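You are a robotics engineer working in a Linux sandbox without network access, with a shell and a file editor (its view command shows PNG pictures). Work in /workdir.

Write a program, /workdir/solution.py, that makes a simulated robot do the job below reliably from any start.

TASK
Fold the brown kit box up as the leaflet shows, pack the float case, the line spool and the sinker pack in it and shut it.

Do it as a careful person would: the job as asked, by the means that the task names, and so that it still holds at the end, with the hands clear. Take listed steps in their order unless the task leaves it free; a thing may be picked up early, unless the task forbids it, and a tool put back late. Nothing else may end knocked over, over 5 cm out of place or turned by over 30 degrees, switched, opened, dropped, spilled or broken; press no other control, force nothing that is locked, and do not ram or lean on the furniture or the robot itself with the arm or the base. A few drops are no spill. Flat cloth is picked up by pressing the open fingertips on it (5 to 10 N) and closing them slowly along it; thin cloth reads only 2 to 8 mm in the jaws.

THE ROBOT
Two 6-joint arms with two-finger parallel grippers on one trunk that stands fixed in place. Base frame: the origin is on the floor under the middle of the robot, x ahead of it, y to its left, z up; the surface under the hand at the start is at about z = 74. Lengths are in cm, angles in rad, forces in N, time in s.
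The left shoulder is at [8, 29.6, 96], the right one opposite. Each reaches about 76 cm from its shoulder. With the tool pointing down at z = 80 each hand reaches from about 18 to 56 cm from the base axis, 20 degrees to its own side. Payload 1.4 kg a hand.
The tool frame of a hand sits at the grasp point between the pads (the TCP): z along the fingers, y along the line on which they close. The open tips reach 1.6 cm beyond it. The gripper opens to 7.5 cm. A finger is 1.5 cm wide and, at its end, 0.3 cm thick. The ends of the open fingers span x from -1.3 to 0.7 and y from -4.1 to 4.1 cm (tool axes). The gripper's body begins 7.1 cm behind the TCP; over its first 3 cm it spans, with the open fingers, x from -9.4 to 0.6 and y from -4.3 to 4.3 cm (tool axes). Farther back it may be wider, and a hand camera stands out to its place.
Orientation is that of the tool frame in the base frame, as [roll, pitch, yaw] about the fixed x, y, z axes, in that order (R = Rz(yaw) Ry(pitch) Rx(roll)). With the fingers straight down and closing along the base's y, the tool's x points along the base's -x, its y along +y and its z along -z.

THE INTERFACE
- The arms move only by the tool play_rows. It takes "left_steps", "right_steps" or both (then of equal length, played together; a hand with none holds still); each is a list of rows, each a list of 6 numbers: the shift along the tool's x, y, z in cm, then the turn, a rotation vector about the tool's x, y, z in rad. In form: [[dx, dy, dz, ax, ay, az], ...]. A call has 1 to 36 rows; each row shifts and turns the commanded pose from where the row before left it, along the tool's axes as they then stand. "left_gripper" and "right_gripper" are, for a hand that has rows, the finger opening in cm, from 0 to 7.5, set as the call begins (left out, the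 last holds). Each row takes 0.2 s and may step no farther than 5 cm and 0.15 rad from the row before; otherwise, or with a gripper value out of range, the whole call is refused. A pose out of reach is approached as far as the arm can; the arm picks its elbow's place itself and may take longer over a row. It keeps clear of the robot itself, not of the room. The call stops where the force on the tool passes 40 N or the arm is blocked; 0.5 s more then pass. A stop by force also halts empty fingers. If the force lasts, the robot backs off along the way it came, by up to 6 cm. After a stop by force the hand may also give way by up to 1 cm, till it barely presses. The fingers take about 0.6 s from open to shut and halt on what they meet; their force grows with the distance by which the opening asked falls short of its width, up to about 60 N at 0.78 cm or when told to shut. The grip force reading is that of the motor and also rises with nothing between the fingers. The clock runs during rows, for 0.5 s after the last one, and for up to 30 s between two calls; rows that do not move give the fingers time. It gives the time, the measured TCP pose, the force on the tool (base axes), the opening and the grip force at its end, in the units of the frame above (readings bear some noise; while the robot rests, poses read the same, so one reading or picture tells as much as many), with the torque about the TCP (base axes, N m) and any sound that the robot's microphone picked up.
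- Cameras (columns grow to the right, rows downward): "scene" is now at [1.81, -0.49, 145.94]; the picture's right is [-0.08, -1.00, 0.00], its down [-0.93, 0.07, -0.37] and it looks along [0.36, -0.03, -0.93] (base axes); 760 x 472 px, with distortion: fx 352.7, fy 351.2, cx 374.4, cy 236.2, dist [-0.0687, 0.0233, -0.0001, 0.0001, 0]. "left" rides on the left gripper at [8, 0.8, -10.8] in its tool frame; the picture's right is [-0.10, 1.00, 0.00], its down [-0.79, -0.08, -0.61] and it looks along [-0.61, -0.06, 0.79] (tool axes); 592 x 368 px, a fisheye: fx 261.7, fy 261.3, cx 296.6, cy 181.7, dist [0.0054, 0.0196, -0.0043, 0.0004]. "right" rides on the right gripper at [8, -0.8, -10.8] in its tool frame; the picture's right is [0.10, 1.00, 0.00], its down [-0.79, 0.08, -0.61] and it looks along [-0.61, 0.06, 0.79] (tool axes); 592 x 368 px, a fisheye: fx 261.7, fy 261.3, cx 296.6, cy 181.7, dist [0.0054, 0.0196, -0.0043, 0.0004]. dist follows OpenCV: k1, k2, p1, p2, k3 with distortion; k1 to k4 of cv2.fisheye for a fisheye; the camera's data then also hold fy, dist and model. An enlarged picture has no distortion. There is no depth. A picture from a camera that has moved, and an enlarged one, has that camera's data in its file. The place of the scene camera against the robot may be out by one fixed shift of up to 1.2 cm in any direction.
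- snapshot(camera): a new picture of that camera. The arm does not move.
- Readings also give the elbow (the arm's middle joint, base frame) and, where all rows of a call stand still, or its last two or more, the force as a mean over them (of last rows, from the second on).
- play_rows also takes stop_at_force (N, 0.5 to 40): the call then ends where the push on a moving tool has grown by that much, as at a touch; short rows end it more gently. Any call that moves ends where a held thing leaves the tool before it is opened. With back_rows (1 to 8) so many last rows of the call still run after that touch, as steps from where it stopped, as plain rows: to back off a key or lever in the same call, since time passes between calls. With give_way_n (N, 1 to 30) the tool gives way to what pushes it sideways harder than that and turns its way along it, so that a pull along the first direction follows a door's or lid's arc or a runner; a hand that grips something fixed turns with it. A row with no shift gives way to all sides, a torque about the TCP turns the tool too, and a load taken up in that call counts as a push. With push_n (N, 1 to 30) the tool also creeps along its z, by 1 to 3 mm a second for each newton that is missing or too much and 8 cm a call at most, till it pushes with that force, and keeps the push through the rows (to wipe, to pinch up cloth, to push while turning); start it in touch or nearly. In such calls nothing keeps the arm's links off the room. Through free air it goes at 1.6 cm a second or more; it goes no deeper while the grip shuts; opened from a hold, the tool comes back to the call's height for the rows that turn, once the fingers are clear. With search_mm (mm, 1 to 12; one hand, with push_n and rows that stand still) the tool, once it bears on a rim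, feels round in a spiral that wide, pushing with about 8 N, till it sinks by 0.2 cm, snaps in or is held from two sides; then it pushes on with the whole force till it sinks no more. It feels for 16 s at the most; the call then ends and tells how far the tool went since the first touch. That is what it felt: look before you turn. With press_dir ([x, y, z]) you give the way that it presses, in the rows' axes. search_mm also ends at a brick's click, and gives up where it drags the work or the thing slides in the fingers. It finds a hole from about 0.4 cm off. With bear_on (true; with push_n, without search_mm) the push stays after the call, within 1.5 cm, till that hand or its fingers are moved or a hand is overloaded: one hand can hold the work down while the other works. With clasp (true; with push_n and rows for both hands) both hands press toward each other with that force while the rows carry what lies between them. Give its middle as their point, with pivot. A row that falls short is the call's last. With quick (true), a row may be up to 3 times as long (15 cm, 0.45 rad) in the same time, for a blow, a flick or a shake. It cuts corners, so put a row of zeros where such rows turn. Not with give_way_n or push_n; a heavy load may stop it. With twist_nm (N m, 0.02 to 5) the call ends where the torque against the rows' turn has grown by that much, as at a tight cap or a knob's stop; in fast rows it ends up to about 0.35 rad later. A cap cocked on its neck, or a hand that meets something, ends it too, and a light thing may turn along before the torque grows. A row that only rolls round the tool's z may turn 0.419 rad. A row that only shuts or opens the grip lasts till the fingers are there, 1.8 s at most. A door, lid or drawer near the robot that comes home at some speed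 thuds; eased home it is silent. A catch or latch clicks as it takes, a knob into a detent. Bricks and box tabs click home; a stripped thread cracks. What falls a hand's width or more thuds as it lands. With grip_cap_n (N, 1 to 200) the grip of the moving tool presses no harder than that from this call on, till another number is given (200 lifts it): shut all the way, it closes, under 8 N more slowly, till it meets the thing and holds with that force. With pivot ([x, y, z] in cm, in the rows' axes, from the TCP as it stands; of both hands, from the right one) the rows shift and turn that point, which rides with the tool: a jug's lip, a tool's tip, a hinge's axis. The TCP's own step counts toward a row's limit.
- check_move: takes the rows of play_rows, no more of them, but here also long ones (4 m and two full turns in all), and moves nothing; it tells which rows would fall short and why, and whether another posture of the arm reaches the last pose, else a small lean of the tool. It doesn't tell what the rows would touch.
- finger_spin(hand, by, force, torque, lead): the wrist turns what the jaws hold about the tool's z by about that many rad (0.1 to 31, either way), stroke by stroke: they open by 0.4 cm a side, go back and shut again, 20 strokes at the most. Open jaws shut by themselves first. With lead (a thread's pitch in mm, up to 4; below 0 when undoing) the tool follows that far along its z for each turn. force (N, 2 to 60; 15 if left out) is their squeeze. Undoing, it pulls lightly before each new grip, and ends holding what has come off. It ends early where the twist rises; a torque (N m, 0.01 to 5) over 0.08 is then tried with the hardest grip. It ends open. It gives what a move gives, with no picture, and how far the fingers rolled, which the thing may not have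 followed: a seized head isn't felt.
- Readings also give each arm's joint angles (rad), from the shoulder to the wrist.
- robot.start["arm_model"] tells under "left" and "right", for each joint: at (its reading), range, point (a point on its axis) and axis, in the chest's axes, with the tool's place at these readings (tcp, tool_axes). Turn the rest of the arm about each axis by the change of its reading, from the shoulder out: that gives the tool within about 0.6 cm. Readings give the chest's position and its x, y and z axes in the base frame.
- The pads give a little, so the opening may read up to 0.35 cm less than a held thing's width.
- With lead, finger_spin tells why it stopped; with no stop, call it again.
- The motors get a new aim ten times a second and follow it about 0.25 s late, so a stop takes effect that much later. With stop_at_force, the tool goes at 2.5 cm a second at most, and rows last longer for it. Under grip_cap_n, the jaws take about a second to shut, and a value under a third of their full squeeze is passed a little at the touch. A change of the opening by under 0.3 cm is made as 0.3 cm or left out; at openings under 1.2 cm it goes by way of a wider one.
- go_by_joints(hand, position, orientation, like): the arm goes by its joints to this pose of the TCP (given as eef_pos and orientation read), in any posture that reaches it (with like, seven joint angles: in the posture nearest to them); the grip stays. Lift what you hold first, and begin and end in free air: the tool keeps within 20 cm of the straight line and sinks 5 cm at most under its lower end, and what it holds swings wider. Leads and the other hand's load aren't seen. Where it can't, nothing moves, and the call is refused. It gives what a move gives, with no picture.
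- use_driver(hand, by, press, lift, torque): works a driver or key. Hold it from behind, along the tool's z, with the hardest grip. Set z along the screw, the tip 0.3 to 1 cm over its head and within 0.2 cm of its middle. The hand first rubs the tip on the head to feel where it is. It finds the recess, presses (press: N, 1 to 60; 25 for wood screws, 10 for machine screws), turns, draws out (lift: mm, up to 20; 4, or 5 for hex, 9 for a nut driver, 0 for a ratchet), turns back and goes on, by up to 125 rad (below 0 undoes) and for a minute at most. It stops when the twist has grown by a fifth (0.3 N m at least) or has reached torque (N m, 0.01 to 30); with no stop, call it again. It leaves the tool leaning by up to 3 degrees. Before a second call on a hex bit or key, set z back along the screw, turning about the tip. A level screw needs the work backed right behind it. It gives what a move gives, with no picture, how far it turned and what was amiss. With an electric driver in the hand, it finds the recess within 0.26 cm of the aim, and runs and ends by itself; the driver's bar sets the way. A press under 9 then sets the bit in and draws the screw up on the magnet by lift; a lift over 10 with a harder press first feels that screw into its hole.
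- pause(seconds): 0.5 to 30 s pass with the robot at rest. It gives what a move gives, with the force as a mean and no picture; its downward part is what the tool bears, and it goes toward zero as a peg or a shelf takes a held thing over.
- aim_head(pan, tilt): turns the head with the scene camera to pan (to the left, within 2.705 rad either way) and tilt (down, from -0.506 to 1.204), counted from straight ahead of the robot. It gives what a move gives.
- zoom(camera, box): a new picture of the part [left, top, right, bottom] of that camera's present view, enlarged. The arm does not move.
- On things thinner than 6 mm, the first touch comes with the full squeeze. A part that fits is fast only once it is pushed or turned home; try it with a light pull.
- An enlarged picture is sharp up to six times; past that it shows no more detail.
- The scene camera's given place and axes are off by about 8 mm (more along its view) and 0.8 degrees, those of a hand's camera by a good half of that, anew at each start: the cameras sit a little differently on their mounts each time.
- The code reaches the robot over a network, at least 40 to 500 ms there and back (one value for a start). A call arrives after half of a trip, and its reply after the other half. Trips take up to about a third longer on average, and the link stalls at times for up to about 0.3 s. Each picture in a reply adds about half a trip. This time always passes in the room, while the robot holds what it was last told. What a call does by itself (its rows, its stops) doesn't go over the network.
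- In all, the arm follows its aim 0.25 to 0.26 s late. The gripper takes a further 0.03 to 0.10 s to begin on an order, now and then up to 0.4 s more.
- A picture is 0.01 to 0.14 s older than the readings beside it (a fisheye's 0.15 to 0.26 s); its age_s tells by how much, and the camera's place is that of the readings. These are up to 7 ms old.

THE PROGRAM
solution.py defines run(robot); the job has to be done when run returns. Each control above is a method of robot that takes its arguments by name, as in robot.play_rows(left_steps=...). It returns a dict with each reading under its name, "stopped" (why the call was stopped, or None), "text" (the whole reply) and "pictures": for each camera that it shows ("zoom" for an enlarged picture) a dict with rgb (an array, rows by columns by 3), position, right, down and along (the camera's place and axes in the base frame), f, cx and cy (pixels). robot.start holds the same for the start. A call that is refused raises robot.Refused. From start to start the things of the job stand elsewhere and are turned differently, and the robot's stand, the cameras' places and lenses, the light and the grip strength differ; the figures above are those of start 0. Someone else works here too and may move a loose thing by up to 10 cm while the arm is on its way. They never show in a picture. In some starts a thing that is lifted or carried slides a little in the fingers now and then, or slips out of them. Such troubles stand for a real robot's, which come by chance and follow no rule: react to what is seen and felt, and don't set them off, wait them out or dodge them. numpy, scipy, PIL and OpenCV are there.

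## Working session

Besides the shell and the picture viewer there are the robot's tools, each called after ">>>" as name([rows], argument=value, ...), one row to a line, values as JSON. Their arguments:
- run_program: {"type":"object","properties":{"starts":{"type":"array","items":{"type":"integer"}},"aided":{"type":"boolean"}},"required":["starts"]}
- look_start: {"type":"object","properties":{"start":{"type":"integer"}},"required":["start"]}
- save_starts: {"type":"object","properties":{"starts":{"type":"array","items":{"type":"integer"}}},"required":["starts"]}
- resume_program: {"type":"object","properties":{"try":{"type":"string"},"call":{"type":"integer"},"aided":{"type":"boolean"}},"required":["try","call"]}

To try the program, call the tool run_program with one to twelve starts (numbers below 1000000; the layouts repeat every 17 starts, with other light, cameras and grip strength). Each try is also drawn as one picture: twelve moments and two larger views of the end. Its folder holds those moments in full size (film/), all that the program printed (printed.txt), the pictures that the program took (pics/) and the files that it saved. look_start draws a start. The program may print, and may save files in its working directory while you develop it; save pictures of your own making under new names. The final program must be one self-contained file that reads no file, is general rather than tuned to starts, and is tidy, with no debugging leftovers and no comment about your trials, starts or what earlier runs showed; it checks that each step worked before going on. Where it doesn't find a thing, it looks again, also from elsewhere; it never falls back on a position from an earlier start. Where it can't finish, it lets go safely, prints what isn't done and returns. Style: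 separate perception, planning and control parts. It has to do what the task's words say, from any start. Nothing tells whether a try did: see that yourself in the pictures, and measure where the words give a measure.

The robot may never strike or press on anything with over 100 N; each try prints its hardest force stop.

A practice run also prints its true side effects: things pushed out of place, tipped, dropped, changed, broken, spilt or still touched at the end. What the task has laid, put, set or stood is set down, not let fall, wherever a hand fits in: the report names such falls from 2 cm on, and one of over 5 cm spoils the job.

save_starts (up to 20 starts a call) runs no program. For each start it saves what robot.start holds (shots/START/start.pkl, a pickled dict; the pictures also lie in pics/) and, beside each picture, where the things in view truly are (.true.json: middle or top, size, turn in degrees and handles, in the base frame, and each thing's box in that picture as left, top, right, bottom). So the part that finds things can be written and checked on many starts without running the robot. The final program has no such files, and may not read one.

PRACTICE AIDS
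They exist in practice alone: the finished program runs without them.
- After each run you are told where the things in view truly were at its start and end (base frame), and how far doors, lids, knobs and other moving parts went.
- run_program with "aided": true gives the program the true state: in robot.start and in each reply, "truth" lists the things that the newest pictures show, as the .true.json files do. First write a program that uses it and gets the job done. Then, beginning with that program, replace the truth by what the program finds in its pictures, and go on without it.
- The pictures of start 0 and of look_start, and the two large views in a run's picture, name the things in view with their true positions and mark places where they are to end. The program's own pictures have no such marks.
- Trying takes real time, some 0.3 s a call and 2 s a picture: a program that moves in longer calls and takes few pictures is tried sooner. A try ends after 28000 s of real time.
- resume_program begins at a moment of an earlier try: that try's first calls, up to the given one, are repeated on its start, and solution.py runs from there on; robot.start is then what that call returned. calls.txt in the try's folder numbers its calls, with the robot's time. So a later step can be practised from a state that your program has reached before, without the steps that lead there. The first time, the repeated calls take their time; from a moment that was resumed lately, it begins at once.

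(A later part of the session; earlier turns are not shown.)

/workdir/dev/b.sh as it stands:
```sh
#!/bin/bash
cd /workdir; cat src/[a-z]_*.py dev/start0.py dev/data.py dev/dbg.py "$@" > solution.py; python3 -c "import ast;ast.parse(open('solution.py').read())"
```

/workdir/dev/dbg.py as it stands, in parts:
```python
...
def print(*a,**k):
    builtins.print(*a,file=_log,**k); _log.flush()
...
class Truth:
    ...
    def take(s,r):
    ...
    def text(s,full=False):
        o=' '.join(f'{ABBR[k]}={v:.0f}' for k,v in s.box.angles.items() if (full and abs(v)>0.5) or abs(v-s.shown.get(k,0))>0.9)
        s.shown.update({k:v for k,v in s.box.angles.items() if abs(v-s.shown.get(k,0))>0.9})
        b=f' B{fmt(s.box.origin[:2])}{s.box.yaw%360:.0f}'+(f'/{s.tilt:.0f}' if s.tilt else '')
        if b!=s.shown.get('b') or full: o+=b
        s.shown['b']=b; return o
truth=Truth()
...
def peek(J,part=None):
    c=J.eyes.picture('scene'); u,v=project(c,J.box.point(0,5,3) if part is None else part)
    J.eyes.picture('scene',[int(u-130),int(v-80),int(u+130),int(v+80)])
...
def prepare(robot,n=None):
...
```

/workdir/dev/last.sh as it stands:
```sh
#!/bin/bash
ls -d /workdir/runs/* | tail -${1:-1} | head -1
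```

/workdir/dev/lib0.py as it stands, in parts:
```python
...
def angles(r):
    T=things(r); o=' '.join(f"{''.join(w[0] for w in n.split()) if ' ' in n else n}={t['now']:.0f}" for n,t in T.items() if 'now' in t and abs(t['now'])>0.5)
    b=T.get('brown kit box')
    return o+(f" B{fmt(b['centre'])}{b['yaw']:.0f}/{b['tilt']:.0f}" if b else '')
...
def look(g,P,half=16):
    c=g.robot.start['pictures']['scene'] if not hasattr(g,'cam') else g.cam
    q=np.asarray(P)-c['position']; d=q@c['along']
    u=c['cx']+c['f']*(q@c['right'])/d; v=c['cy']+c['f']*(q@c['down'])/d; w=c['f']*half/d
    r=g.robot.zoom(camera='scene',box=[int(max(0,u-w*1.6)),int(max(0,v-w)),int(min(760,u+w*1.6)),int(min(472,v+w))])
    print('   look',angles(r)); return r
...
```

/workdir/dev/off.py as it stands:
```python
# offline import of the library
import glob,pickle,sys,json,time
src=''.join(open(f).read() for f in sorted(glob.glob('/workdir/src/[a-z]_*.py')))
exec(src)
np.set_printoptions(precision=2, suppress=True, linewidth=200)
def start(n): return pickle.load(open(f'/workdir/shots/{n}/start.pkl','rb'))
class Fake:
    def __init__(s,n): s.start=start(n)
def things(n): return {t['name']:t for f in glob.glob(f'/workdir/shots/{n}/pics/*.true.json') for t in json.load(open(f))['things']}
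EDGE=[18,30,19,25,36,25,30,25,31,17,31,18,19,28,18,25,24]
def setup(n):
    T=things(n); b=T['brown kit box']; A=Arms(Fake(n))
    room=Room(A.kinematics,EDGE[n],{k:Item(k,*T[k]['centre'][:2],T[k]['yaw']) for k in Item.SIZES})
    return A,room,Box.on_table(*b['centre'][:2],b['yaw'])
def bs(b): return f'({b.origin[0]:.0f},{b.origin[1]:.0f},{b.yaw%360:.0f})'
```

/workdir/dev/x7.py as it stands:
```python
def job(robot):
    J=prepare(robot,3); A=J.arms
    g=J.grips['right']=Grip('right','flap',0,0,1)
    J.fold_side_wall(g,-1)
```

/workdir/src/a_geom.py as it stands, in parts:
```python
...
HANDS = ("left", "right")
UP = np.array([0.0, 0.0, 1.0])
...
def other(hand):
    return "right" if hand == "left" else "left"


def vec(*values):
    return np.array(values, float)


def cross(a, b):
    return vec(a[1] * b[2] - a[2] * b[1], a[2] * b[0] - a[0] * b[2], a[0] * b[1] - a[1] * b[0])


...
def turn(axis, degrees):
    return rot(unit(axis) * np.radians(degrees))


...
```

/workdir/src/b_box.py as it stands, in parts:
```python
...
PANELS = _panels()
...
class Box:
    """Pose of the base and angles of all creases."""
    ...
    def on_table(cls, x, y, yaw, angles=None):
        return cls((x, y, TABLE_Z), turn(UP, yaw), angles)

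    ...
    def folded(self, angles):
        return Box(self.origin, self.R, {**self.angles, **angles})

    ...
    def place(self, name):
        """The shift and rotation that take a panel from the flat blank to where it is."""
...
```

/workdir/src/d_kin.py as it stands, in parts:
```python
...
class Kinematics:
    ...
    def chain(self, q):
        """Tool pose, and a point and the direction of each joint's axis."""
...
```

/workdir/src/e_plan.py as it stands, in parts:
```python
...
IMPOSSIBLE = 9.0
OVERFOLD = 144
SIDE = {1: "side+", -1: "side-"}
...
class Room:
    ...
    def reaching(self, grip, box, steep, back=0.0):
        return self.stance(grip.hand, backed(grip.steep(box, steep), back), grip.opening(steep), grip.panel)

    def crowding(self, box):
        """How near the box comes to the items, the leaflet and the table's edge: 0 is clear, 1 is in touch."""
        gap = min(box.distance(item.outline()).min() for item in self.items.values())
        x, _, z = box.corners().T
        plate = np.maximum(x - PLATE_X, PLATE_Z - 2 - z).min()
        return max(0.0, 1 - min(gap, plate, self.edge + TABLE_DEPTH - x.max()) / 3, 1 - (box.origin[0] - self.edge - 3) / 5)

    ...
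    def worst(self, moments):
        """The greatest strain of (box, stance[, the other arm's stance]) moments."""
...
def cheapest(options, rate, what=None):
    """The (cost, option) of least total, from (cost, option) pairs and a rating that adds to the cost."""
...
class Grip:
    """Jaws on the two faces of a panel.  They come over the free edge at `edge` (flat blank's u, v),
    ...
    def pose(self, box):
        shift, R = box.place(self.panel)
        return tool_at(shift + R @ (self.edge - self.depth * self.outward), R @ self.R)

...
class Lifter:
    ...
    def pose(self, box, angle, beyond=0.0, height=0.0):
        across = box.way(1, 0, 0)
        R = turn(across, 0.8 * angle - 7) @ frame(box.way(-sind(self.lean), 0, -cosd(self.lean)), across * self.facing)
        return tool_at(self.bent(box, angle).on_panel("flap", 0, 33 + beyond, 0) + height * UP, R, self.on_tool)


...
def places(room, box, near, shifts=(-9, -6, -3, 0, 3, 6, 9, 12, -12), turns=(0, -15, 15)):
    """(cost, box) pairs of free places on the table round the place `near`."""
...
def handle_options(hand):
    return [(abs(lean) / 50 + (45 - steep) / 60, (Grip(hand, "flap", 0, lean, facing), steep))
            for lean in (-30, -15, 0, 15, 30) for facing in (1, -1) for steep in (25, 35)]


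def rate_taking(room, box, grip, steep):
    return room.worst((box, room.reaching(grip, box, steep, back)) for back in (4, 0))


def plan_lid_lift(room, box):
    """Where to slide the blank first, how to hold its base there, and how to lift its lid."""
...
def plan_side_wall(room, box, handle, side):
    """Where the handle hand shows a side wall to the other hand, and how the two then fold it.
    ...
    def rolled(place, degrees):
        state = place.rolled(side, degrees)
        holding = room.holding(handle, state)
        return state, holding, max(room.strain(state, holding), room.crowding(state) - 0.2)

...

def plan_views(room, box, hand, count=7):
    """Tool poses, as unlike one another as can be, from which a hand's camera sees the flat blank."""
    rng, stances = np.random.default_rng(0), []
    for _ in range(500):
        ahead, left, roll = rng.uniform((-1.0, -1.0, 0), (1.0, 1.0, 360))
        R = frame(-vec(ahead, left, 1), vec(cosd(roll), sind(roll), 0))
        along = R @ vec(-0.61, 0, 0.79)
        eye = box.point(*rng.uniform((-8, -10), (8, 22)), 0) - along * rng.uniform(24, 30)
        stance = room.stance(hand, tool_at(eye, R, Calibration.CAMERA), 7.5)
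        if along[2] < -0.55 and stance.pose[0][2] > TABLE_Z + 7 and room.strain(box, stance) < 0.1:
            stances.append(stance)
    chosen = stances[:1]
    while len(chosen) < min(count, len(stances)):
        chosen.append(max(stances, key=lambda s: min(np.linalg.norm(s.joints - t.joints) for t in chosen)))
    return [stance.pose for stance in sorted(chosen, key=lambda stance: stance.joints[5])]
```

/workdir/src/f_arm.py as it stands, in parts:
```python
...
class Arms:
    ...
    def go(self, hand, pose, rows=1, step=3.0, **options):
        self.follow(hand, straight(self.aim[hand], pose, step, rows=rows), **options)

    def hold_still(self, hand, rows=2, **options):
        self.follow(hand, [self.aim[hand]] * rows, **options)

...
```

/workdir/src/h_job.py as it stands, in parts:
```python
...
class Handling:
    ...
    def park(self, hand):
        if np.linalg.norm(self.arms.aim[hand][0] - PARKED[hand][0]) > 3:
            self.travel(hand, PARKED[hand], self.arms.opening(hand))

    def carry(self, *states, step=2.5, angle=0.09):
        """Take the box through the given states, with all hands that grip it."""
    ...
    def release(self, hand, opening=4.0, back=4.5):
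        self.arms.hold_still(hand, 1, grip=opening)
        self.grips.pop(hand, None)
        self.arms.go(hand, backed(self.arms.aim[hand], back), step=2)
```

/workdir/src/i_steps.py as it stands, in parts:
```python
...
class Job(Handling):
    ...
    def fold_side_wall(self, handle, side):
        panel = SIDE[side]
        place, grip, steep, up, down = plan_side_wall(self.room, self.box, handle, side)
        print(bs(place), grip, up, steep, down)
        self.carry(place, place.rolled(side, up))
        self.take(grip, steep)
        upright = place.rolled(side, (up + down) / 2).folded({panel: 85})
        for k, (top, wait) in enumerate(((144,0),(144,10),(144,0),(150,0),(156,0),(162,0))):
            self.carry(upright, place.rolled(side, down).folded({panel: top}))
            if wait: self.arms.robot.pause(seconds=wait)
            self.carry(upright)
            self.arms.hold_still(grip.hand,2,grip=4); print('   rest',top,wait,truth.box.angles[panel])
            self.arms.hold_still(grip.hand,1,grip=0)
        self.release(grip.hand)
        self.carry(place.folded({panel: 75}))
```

```bash
cd /workdir; python3 - <<'E'
p='/workdir/src/i_steps.py'; s=open(p).read()
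s=s.replace("((144,0),(144,10),(144,0),(150,0),(156,0),(162,0))","((110,0),(110,2),(110,4),(110,10),(110,30),(144,0),(144,3),(144,10),(144,30))")
s=s.replace("""            self.carry(upright)
            self.arms.hold_still(grip.hand,2,grip=4); print('   rest',top,wait,truth.box.angles[panel])""","""            m=truth.box.angles[panel]; self.carry(upright)
            self.arms.hold_still(grip.hand,2,grip=7); print('   rest',m,wait,truth.box.angles[panel])""")
s=s.replace("""        self.release(grip.hand)
        self.carry(place.folded({panel: 75}))""","""        self.release(grip.hand)
        self.carry(place.folded({panel: 75}))
        for i in range(3): self.arms.robot.pause(seconds=30); self.look(); print(truth.text(True))""")
open(p,'w').write(s)
E
sed -i 's/J=prepare(robot,3); A=J.arms/J=prepare(robot,3); A=J.arms; A.robot.quiet=True/' dev/x7.py
dev/b.sh dev/x7.py
```

```text
(no output)
```

>>> resume_program(try="029_start3", call=60, aided=true)

```text
start 3: the program ran to its end; ended at 394 s after 58 calls; force stops 0; side effects: kit box flap is still touched; picture: runs/031_start3/film.png
truly, at the start (base frame, cm): brown kit box middle [42.4, -0.3, 74.1], turned 169.0 degrees; float case middle [44.1, 27.2, 74.9], turned 6.0 degrees; brown kit box inside top [42.4, -0.4, 74.3], turned 169.0 degrees; line spool middle [57.7, 24.4, 74.8], turned -103.0 degrees; sinker pack middle [47.7, -41.4, 74.9], turned -96.0 degrees; brown kit box right back ear middle [29.3, -8.5, 74.1], turned to 0.0 degrees (shut 90.0, open 0.0); brown kit box back wall middle [40.3, -10.8, 74.1], turned to -0.0 degrees (shut 90.0, open 0.0); brown kit box right lid wing middle [28.2, -19.1, 74.1], turned to 0.0 degrees (shut 90.0, open 0.0); brown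 kit box right side middle [31.4, 2.0, 74.1], turned to 0.0 degrees (shut 90.0, open 0.0); brown kit box lid middle [38.2, -20.8, 74.1], turned to 0.0 degrees (shut 90.0, open 0.0); brown kit box left back ear middle [51.3, -13.0, 74.1], turned to 0.0 degrees (shut 90.0, open 0.0); brown kit box left lid wing middle [48.1, -23.1, 74.1], turned to 0.0 degrees (shut 90.0, open 0.0); brown kit box lid flap middle [36.3, -30.3, 74.1], turned to 0.0 degrees (shut 90.0, open 0.0); brown kit box left side middle [53.4, -2.5, 74.1], turned to 0.0 degrees (shut 90.0, open 0.0); brown kit box right front ear middle [33.6, 12.5, 74.1], turned to -0.0 degrees (shut 90.0, open 0.0); brown kit box front wall middle [44.5, 10.2, 74.1], turned to -0.0 degrees (shut 90.0, open 0.0)
truly, at the end (base frame, cm): brown kit box middle [36.5, 0.3, 74.2], turned -165.0 degrees; float case middle [44.1, 27.2, 74.9], turned 6.0 degrees; brown kit box inside top [36.6, 0.1, 74.4], turned -165.0 degrees; line spool middle [57.7, 24.4, 74.8], turned -103.0 degrees; sinker pack middle [47.7, -41.4, 74.9], turned -96.0 degrees; brown kit box lid flap middle [44.1, -27.7, 81.0], turned to 32.6 degrees (shut 90.0, open 0.0); brown kit box lid middle [41.9, -19.5, 76.8], turned to 19.5 degrees (shut 90.0, open 0.0); brown kit box left side middle [45.1, 2.6, 76.7], turned to 85.2 degrees (shut 90.0, open 0.0); brown kit box right lid wing middle [32.1, -22.4, 77.0], turned to 1.3 degrees (shut 90.0, open 0.0); brown kit box left lid wing middle [51.8, -17.2, 76.8], turned to -0.0 degrees (shut 90.0, open 0.0); brown kit box left back ear middle [47.9, -7.7, 76.7], turned to -0.9 degrees (shut 90.0, open 0.0); brown kit box left front ear middle [42.4, 13.0, 76.7], turned to -0.8 degrees (shut 90.0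, open 0.0); brown kit box right side middle [27.3, -2.2, 76.7], turned to 69.7 degrees (shut 90.0, open 0.0); brown kit box back wall middle [39.3, -10.1, 74.2], turned to -0.0 degrees (shut 90.0, open 0.0); brown kit box front wall middle [33.8, 10.6, 74.2], turned to 0.0 degrees (shut 90.0, open 0.0); brown kit box wall top middle [33.0, 13.4, 74.2], turned to 0.0 degrees (shut 90.0, open 0.0)
truly, parts that move: brown kit box right back ear turns from 90 (shut) to 0 (open) degrees: 0 at the start, -1.2 to 0 on the way, -1.2 at the end; brown kit box back wall turns from 90 (shut) to 0 (open) degrees: -0 at the start, -1.2 to 2.2 on the way, -0 at the end; brown kit box right lid wing turns from 90 (shut) to 0 (open) degrees: 0 at the start, 0 to 6.4 on the way, 1.3 at the end; brown kit box right side turns from 90 (shut) to 0 (open) degrees: 0 at the start, 0 to 70.6 on the way, 69.7 at the end; brown kit box lid turns from 90 (shut) to 0 (open) degrees: 0 at the start, 0 to 21.3 on the way, 19.5 at the end; brown kit box left back ear turns from 90 (shut) to 0 (open) degrees: 0 at the start, -14.1 to 1.3 on the way, -0.9 at the end; brown kit box left lid wing turns from 90 (shut) to 0 (open) degrees: 0 at the start, 0 to 0 on the way, -0 at the end; brown kit box lid flap turns from 90 (shut) to 0 (open) degrees: 0 at the start, 0 to 34 on the way, 32.6 at the end
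```

```bash
cd /workdir; D=$(dev/last.sh); grep -v ^CAL $D/log.txt | cut -c1-170
```

```text
(36,-0,195) left side- along 1.5 lean -15 facing -1 45 45 0
   rest 109.5 0 54.6
   rest 110.3 2 62.2
   rest 109.4 4 63.8
   rest 108.8 10 63.8
   rest 107.0 30 63.8
   rest 136.7 0 71.3
   rest 139.9 3 81.0
   rest 141.4 10 84.5
   rest 142.8 30 85.6
L=20 fl=32 s+=70 w+=1 fe+=-1 be+=-1 s-=85 fe-=-1 be-=-1 B[36.5 0.3]195/1
L=20 fl=32 s+=70 w+=1 fe+=-1 be+=-1 s-=85 fe-=-1 be-=-1 B[36.5 0.3]195/1
L=20 fl=33 s+=70 w+=1 fe+=-1 be+=-1 s-=85 fe-=-1 be-=-1 B[36.5 0.3]195/1
END L=20 fl=33 s+=70 w+=1 fe+=-1 be+=-1 s-=85 fe-=-1 be-=-1 B[36.5 0.3]195/1
```

```bash
cd /workdir; python3 - <<'E'
p='/workdir/src/e_plan.py'; s=open(p).read()
s=s.replace('''        shift, R = box.place(self.panel)
        Q = R @ turn(''','''        if "ear" in self.panel:
            return self.pose(box.folded({self.panel: box.angles[self.panel] + by}))
        shift, R = box.place(self.panel)
        Q = R @ turn(''')
s=s.replace('''def plan_views''','''def plan_ear(room, box, handle, ear, top):
    """Where the handle hand holds the box, and how the other hand rolls an ear in to `top` degrees."""
    hand, begin = other(handle.hand), box.angles[ear]
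    middle = Box.on_table(max(39, room.edge + 8), box.origin[1], 180 * round(box.yaw / 180))
    away = np.sign(PANELS[ear][2] @ cross(vec(*PANELS[ear][1][:1], 0, 0), UP))

    @functools.cache
    def held(place):
        holding = room.holding(handle, place)
        return holding, room.strain(place, holding)

    def rate(option):
        place, grip, steep = option
        holding, strain = held(place)
        if strain > 0.85:
            return IMPOSSIBLE
        folded = (place.folded({ear: angle}) for angle in (top, 45, 90))
        return max(strain, room.worst(itertools.chain(
            ((place, room.reaching(grip, place, steep, back), holding) for back in (0, 4)),
            ((state, room.holding(grip, state), holding) for state in folded))))

    # Jaws whose slanted side faces the crease lean away from it, so as not to touch the wall.
    grips = [(lean / 100, Grip(hand, ear, 0.2 * away, lean * away, -away, 2.0)) for lean in (0, 15)]
    grips += [(abs(lean - 20) / 100, Grip(hand, ear, 0.5 * away, lean * away, away, 1.7)) for lean in (10, 20, 30)]
    here = (room.crowding(box) - 0.1, box)
    options = [(cost + extra + steep / 100, (place, grip, steep))
               for cost, place in [here, *places(room, box, middle, (-6, -3, 0, 3, 6, 9), (0, -15, 15, -30, 30))]
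               for extra, grip in grips for steep in (0, 25)]
    return cheapest(options, rate, "fold the " + ear)[1]


def plan_views''')
s=s.replace("hand, begin = other(handle.hand), box.angles[ear]","hand = other(handle.hand)")
open(p,'w').write(s)
p='/workdir/src/i_steps.py'; s=open(p).read()
i=s.index('        for k, (top, wait)')
s=s[:i]+'''        self.crease(grip, upright, place.rolled(side, down).folded({panel: OVERFOLD}))
        self.carry(place.folded({panel: 85}))

    def crease(self, grip, rest, over):
        """Fold the pinched panel by way of `rest` to `over`, let the crease set, come back and let go."""
        self.carry(rest, over)
        self.arms.robot.pause(seconds=7)
        self.carry(rest)
        self.release(grip.hand)

    def fold_ear(self, handle, ear, top=143):
        place, grip, steep = plan_ear(self.room, self.box, handle, ear, top)
        print(bs(place), grip, steep)
        self.carry(place)
        self.take(grip, steep)
        self.crease(grip, self.box.folded({ear: 85}), self.box.folded({ear: top}))
'''
open(p,'w').write(s)
E
cat > dev/t12.py <<'E'
exec(open('/workdir/dev/off.py').read())
for n in map(int,sys.argv[1:]):
    A,room,box=setup(n); t0=time.time(); o=''
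    try:
        place,R,lifter=plan_lid_lift(room,box)
        b=place.folded({'lid':18})
        c,(g,st)=cheapest(handle_options(lifter.hand),lambda o: rate_taking(room,b,*o))
        o=f'{n} {bs(box)}->{bs(place)} {lifter.lean},{lifter.facing} | {g.lean},{g.facing} st{st}'
        b=b.folded({'flap':st})
        for side in (1,-1):
            b,w,steep,up,down=plan_side_wall(room,b,g,side); o+=f' | {bs(b)} {w.lean},{w.facing} {up}/{steep}/{down}'; b=b.folded({SIDE[side]:85})
        for ear in ('front ear+','front ear-','back ear+','back ear-'):
            b,w,steep=plan_ear(room,b,g,ear,143); o+=f' | {bs(b)} {w.lean:.0f},{w.facing:.0f} {steep}'; b=b.folded({ear:85})
    except Trouble as e: o+=f' {n} '+str(e)
    print(o,f'{time.time()-t0:.0f}s',flush=True); o=''
E
python3 dev/t12.py 3 0 1 2 4 5 6 7 & python3 dev/t12.py 8 9 10 11 12 13 14 15 16; wait
```

```text
8 (51,12,192)->(39,9,192) 10,1 | 0,1 st35 | (42,9,180) 15,1 15/45/-20 | (42,9,180) -15,1 45/45/0 | (42,9,180) 0,-1 0 | (42,9,180) -30,-1 0 | (42,9,180) -0,1 0 | (39,12,165) 20,1 25 2s
3 (42,-0,169)->(42,-0,169) 0,1 | 0,1 st35 | (39,-0,180) 15,1 15/45/-20 | (33,-0,195) -15,-1 30/45/0 | (39,-0,165) 0,-1 0 | (39,-0,180) -30,-1 0 | (36,-0,180) -0,1 0 | (36,-0,180) 0,-1 0 3s
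9 (33,15,162)->(42,12,162) 20,1 | 0,1 st35 | (42,12,180) 15,1 15/45/-20 | (42,12,180) -15,1 45/45/0 | (42,12,180) 0,-1 0 | (42,12,180) -30,-1 0 | (42,12,180) -0,1 0 | (33,12,180) 20,1 25 3s
0 (32,10,207)->(32,10,207) 0,1 | 15,1 st35 | (39,10,195) 0,1 15/45/-20 | (36,10,195) 0,-1 45/45/0 | (39,10,180) 0,-1 0 | (39,10,180) -30,-1 0 | (39,10,180) -0,1 0 | (33,10,180) 10,1 25 3s
10 (48,1,175)->(48,1,175) 10,1 | 0,1 st35 | (39,1,180) 15,1 15/45/-20 | (39,1,195) -15,-1 45/45/0 | (39,1,165) 0,-1 0 | (39,1,165) -30,-1 0 | (39,1,165) -0,1 0 | (39,1,165) 0,-1 0 2s
1 (51,1,150)->(51,1,150) 20,1 | 0,1 st35 | (42,10,180) 15,1 15/45/-20 | (42,10,180) -15,1 45/45/0 | (42,10,180) 0,-1 0 | (42,10,180) -30,-1 0 | (42,10,180) -0,1 0 | (39,13,165) 20,1 25 3s
11 (35,5,185)->(35,5,185) 0,1 | 0,1 st35 | (42,5,180) 15,1 15/35/-20 | (39,5,195) -15,-1 45/45/0 | (39,5,180) 15,-1 0 | (39,5,180) -30,-1 0 | (39,5,180) -0,1 0 | (39,5,180) 0,-1 0 3s
2 (40,15,195)->(40,15,195) 20,1 | 0,1 st35 | (45,18,180) 0,1 15/35/-40 | (42,18,180) -15,1 45/45/0 | (42,18,180) 0,-1 0 | (42,18,180) -30,-1 0 | (42,18,180) -0,1 0 | (39,18,180) 20,1 25 3s
12 (35,-4,180)->(35,-4,180) 0,1 | 0,1 st35 | (39,-1,180) 15,1 15/45/-20 | (39,-1,195) -15,-1 45/45/0 | (39,-1,165) 0,-1 0 | (39,-1,165) -30,-1 0 | (39,-1,165) -0,1 0 | (39,-1,165) 0,-1 0 3s
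4 (52,6,189)->(52,6,189) 20,1 | 15,1 st35 | (47,6,180) 0,1 15/35/-40 | (44,6,180) -15,1 45/45/0 | (44,6,180) 0,-1 0 | (44,6,180) -30,-1 0 | (44,6,180) -0,1 0 | (44,6,180) 0,-1 0 2s
13 (46,1,159)->(43,4,159) 10,1 | 0,1 st35 | (42,10,180) 15,1 15/45/-20 | (42,10,180) -15,1 45/45/0 | (42,10,180) 0,-1 0 | (42,10,180) -30,-1 0 | (42,10,180) -0,1 0 | (36,10,180) 10,1 25 3s
 14 no way to lift the lid 1s
5 (45,-7,158)->(45,-7,158) 0,1 | 0,1 st35 | (48,-1,165) 15,1 15/35/-40 | (33,-1,195) -15,-1 30/45/0 | (39,-1,165) 0,-1 0 | (39,-1,180) -30,-1 0 | (36,-1,180) -0,1 0 | (36,-1,180) 0,-1 0 3s
15 (45,-8,349)->(36,-5,349) 0,-1 | 0,-1 st35 | (39,-5,345) 15,1 45/45/0 | (42,-5,0) -15,-1 15/45/-20 | (42,-5,0) 30,1 0 | (42,-5,0) -15,1 0 | (33,-8,0) -10,-1 25 | (33,-8,0) 15,-1 0 3s
6 (50,7,155)->(50,7,155) 30,1 | 0,1 st35 | (42,10,180) 15,1 15/45/-20 | (42,10,180) -15,1 45/45/0 | (42,10,180) 0,-1 0 | (42,10,180) -30,-1 0 | (42,10,180) -0,1 0 | (36,10,180) 10,1 25 2s
16 (46,18,210)->(34,15,210) 10,1 | 15,1 st35 | (39,15,180) 0,1 30/45/-20 | (39,15,195) 0,-1 45/45/0 | (39,15,180) 0,-1 0 | (39,15,180) -30,-1 0 | (39,15,180) -0,1 0 | (36,15,180) 20,1 25 3s
7 (44,4,194)->(44,4,194) 10,1 | 15,1 st35 | (45,4,180) 0,1 15/35/-40 | (39,4,195) -15,-1 45/45/0 | (39,4,180) 15,-1 0 | (39,4,180) -30,-1 0 | (39,4,180) -0,1 0 | (33,8,180) 10,1 25 3s
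```

```bash
cd /workdir; cat > dev/x7.py <<'E'
def job(robot):
    J=prepare(robot,3); A=J.arms
    g=J.grips['right']=Grip('right','flap',0,0,1)
    J.fold_side_wall(g,1); J.look()
    J.fold_side_wall(g,-1); J.look()
    for ear in ('front ear+','front ear-','back ear+','back ear-'): J.fold_ear(g,ear); J.look()
    J.release('right')
    for h in HANDS: J.park(h)
    J.look(); peek(J)
E
dev/b.sh dev/x7.py
```

```text
(no output)
```

>>> resume_program(try="029_start3", call=50, aided=true)

```text
start 3: the program ran to its end; ended at 245 s after 57 calls; force stops 0; side effects: kit box flap is still touched; picture: runs/032_start3/film.png
truly, at the start (base frame, cm): brown kit box middle [42.4, -0.3, 74.1], turned 169.0 degrees; float case middle [44.1, 27.2, 74.9], turned 6.0 degrees; brown kit box inside top [42.4, -0.4, 74.3], turned 169.0 degrees; line spool middle [57.7, 24.4, 74.8], turned -103.0 degrees; sinker pack middle [47.7, -41.4, 74.9], turned -96.0 degrees; brown kit box right back ear middle [29.3, -8.5, 74.1], turned to 0.0 degrees (shut 90.0, open 0.0); brown kit box back wall middle [40.3, -10.8, 74.1], turned to -0.0 degrees (shut 90.0, open 0.0); brown kit box right lid wing middle [28.2, -19.1, 74.1], turned to 0.0 degrees (shut 90.0, open 0.0); brown kit box right side middle [31.4, 2.0, 74.1], turned to 0.0 degrees (shut 90.0, open 0.0); brown kit box lid middle [38.2, -20.8, 74.1], turned to 0.0 degrees (shut 90.0, open 0.0); brown kit box left back ear middle [51.3, -13.0, 74.1], turned to 0.0 degrees (shut 90.0, open 0.0); brown kit box left lid wing middle [48.1, -23.1, 74.1], turned to 0.0 degrees (shut 90.0, open 0.0); brown kit box lid flap middle [36.3, -30.3, 74.1], turned to 0.0 degrees (shut 90.0, open 0.0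); brown kit box left side middle [53.4, -2.5, 74.1], turned to 0.0 degrees (shut 90.0, open 0.0); brown kit box right front ear middle [33.6, 12.5, 74.1], turned to -0.0 degrees (shut 90.0, open 0.0); brown kit box front wall middle [44.5, 10.2, 74.1], turned to -0.0 degrees (shut 90.0, open 0.0)
truly, at the end (base frame, cm): brown kit box middle [28.1, -0.2, 77.0], turned -158.0 degrees; float case middle [44.1, 27.2, 74.9], turned 6.0 degrees; brown kit box inside top [28.2, -0.3, 77.2], turned -158.0 degrees; line spool middle [57.7, 24.4, 74.8], turned -103.0 degrees; sinker pack middle [47.7, -41.4, 74.9], turned -96.0 degrees; brown kit box lid flap middle [41.1, -25.9, 84.8], turned to 24.2 degrees (shut 90.0, open 0.0); brown kit box back wall middle [32.2, -10.1, 77.3], turned to 1.5 degrees (shut 90.0, open 0.0); brown kit box left back ear middle [40.8, -6.6, 76.9], turned to -1.0 degrees (shut 90.0, open 0.0); brown kit box left side middle [36.8, 3.3, 76.7], turned to 83.2 degrees (shut 90.0, open 0.0); brown kit box lid middle [36.6, -18.6, 80.4], turned to 21.0 degrees (shut 90.0, open 0.0); brown kit box right back ear middle [25.0, -12.9, 82.4], turned to 1.2 degrees (shut 90.0, open 0.0); brown kit box right side middle [20.9, -3.0, 82.2], turned to 82.4 degrees (shut 90.0, open 0.0); brown kit box right lid wing middle [27.8, -22.4, 83.7], turned to 1.4 degrees (shut 90.0, open 0.0); brown kit box left lid wing middle [45.8, -15.3, 77.4], turned to -0.0 degrees (shut 90.0, open 0.0); brown kit box left front ear middle [31.2, 9.9, 77.7], turned to 83.7 degrees (shut 90.0, open 0.0); brown kit box right front ear middle [20.5, 5.6, 81.5], turned to 83.8 degrees (shut 90.0, open 0.0)
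truly, parts that move: brown kit box right back ear turns from 90 (shut) to 0 (open) degrees: 0 at the start, -6.8 to 1.2 on the way, 1.2 at the end; brown kit box back wall turns from 90 (shut) to 0 (open) degrees: -0 at the start, -1.5 to 2.3 on the way, 1.5 at the end; brown kit box right lid wing turns from 90 (shut) to 0 (open) degrees: 0 at the start, 0 to 1.6 on the way, 1.4 at the end; brown kit box right side turns from 90 (shut) to 0 (open) degrees: 0 at the start, 0 to 139.1 on the way, 82.4 at the end; brown kit box lid turns from 90 (shut) to 0 (open) degrees: 0 at the start, 0 to 49.5 on the way, 21 at the end; brown kit box left back ear turns from 90 (shut) to 0 (open) degrees: 0 at the start, -13 to 1.3 on the way, -1 at the end; brown kit box left lid wing turns from 90 (shut) to 0 (open) degrees: 0 at the start, 0 to 0 on the way, -0 at the end; brown kit box lid flap turns from 90 (shut) to 0 (open) degrees: 0 at the start, 0 to 33.4 on the way, 24.2 at the end
```

```bash
cd /workdir; D=$(dev/last.sh); grep -v ^CAL $D/log.txt | cut -c1-150
```

```text
(39,0,180) left side+ along -1.5 lean 15 facing 1 15 45 -20
#1 116s r[0.3 28.8 7.4] F[-4 1 -0] w0.2/56 L=23 fl=29 s-=2 B[40.4 -0.1]179/14
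#2 119s l[15.0 0.2 3.1] F[-0 -0 -0] w7.5/0  B[40.4 -0.1]180/14
#4 120s l[11.4 1.4 -0.2] F[0 0 -1] w7.5/0 
#5 122s l[11.0 1.4 2.5] F[-1 1 1] w0.2/57 B=-2 L=27 fl=28 s+=44 B[40.6 -0.2]179/14
#6 123s l[11.0 1.4 2.5] F[-0 0 1] w0.2/56 
#7 126s l[6.4 1.2 2.3] F[-2 1 0] w0.2/55 r[-0.0 29.0 7.8] F[3 -1 0] w0.2/56 B=1 L=22 fl=30 s+=139 fe+=-3 be+=-4 s-=1 B[38.9 0.0]178/17
#9 137s l[9.0 1.5 3.4] F[1 0 -0] w0.2/56 r[0.3 28.9 7.6] F[-2 -0 -1] w0.2/56 s+=84 fe+=-1 be+=-1 B[39.1 0.2]179/2
#10 138s l[9.0 1.6 3.6] F[0 -0 -0] w4.0/0 B=0 s+=82
#11 139s l[9.5 0.4 7.7] F[1 -1 0] w4.0/0 
#12 140s r[0.2 29.1 7.0] F[-3 1 0] w0.2/56  B[39.5 0.2]179
(33,0,195) left side- along 1.5 lean -15 facing -1 30 45 0
#14 144s r[0.2 29.2 7.4] F[1 -0 1] w0.2/56 fl=28 B[32.4 0.2]194/29
#15 147s l[-13.7 0.5 3.3] F[-0 1 0] w7.5/0 be-=1 B[32.4 0.3]194/29
#17 149s l[-11.4 1.4 -0.1] F[-0 0 -0] w7.5/0  B[32.4 0.2]194/29
#18 150s l[-11.0 1.5 2.4] F[1 -0 1] w0.2/56 fl=29 w+=2 s-=45 B[31.8 0.1]195/29
#19 151s l[-11.0 1.5 2.4] F[1 -0 1] w0.2/57 
#20 155s l[-5.7 1.5 2.3] F[-2 -1 -4] w0.2/56 r[0.5 28.7 7.3] F[-2 2 0] w0.2/56 L=23 s-=140 fe-=-5 be-=-5 B[33.8 0.3]195/1
#22 165s l[-8.9 1.5 3.5] F[-1 2 1] w0.2/56 r[0.2 28.9 7.9] F[1 0 1] w0.2/56 s-=86 fe-=-1 be-=-1 B[32.8 0.3]195/14
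#23 166s l[-9.0 1.6 3.6] F[0 0 -1] w4.0/0 s-=84
#24 167s l[-9.2 0.4 7.9] F[-0 -0 1] w4.0/0 
#25 168s r[0.4 28.6 7.7] F[0 -1 -1] w0.2/56 fl=28 B[33.5 0.1]195
(39,0,165) left front ear+ along 0.2 lean 0.0 facing -1.0 0
#27 171s r[-0.1 28.8 8.3] F[1 -1 0] w0.2/56 B=1 L=25 fl=26 B[39.0 0.4]165
#28 176s l[9.7 -11.2 7.5] F[-0 -1 -0] w4.0/0  B[39.1 0.4]165
#30 178s l[9.2 -11.6 3.5] F[-0 0 -1] w4.0/0 
#31 179s l[9.4 -11.6 3.4] F[-0 -0 -0] w0.2/55 
#32 180s l[9.4 -11.6 3.4] F[1 -0 -0] w0.2/56 
#33 186s l[7.1 -4.9 4.0] F[1 1 -1] w0.2/56 r[0.1 28.4 8.7] F[1 -1 -0] w0.2/56 L=27 fl=24 fe+=142 B[39.2 0.4]165
#35 197s l[5.6 -8.3 4.1] F[1 1 -0] w0.2/56 r[0.0 28.4 8.7] F[0 -1 0] w0.2/56 fe+=85
#36 198s l[5.7 -8.2 4.1] F[0 0 -0] w4.0/0 fe+=84
#37 199s l[6.5 -8.1 8.5] F[-0 -1 1] w4.0/0 
(39,0,180) left front ear- along -0.5 lean -30.0 facing -1.0 0
#39 201s r[0.3 28.1 9.1] F[-2 1 -0] w0.2/56  B[39.6 0.4]179
#40 205s l[-8.5 -14.0 7.2] F[-1 1 -0] w4.0/0 
#42 207s l[-8.9 -11.8 3.9] F[1 -0 0] w4.0/0 
#43 208s l[-9.1 -11.8 3.8] F[-0 1 -0] w0.2/56  B[39.5 0.4]179
#44 209s l[-9.1 -11.8 3.8] F[-1 1 -1] w0.2/56 
#45 216s l[-6.7 -5.0 4.2] F[-2 3 0] w0.2/56 r[0.2 28.0 9.4] F[0 -0 1] w0.2/56 L=28 fl=23 fe-=143 B[39.4 0.5]180
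#47 226s l[-5.4 -8.3 4.4] F[-0 0 -0] w0.2/56 r[0.2 28.0 9.4] F[-1 -1 -1] w0.2/56 fe-=85 B[39.4 0.4]180
#48 227s l[-5.3 -8.2 4.3] F[0 -0 1] w4.0/0 fe-=84
#49 228s l[-3.4 -8.3 8.4] F[1 -0 0] w4.0/0  B[39.4 0.5]180
(39,0,180) left back ear+ along -0.2 lean -0.0 facing 1.0 0
#51 230s r[0.3 27.8 9.8] F[0 0 0] w0.2/56  B[39.8 0.6]179
#52 234s l[10.3 11.7 7.4] F[-1 1 0] w4.0/0 B=2
#54 236s l[9.4 11.5 3.4] F[-1 2 0] w4.0/0 
#55 238s l[9.2 11.4 3.3] F[0 1 -0] w0.2/56 s+=80 B[39.7 0.6]179
#56 238s l[9.2 11.4 3.3] F[-0 1 -0] w0.2/56 
#57 245s l[-2.4 6.2 2.0] F[-0 -1 -0] w0.0/43 r[-0.2 29.2 7.5] F[1 0 -0] w0.2/55 L=21 fl=24 s+=82 be+=1 B[28.1 -0.2]202/18 stopped in row 30 (left hand
in fold_ear
    self.crease(grip, self.box.folded({ear: 85}), self.box.folded({ear: top}))
    ~~~~~~~~~~~^^^^^^^^^^^^^^^^^^^^^^^^^^^^^^^^^^^^^^^^^^^^^^^^^^^^^^^^^^^^^^^
  File "solution.py", line 1068, in crease
    self.carry(rest, over)
    ~~~~~~~~~~^^^^^^^^^^^^
  File "solution.py", line 968, in carry
    self.arms.play(paths)
    ~~~~~~~~~~~~~~^^^^^^^
  File "solution.py", line 887, in play
    raise Stopped(self.reply["stopped"] or f"{short[0]} hand out of reach")
<run_path>.Stopped: stopped in row 30 (left hand): the held thing left the tool; the commanded pose is now the measured one

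END B=2 L=21 fl=24 s+=82 w+=1 fe+=84 be+=1 s-=83 fe-=84 be-=-1 B[28.1 -0.2]202/18
```

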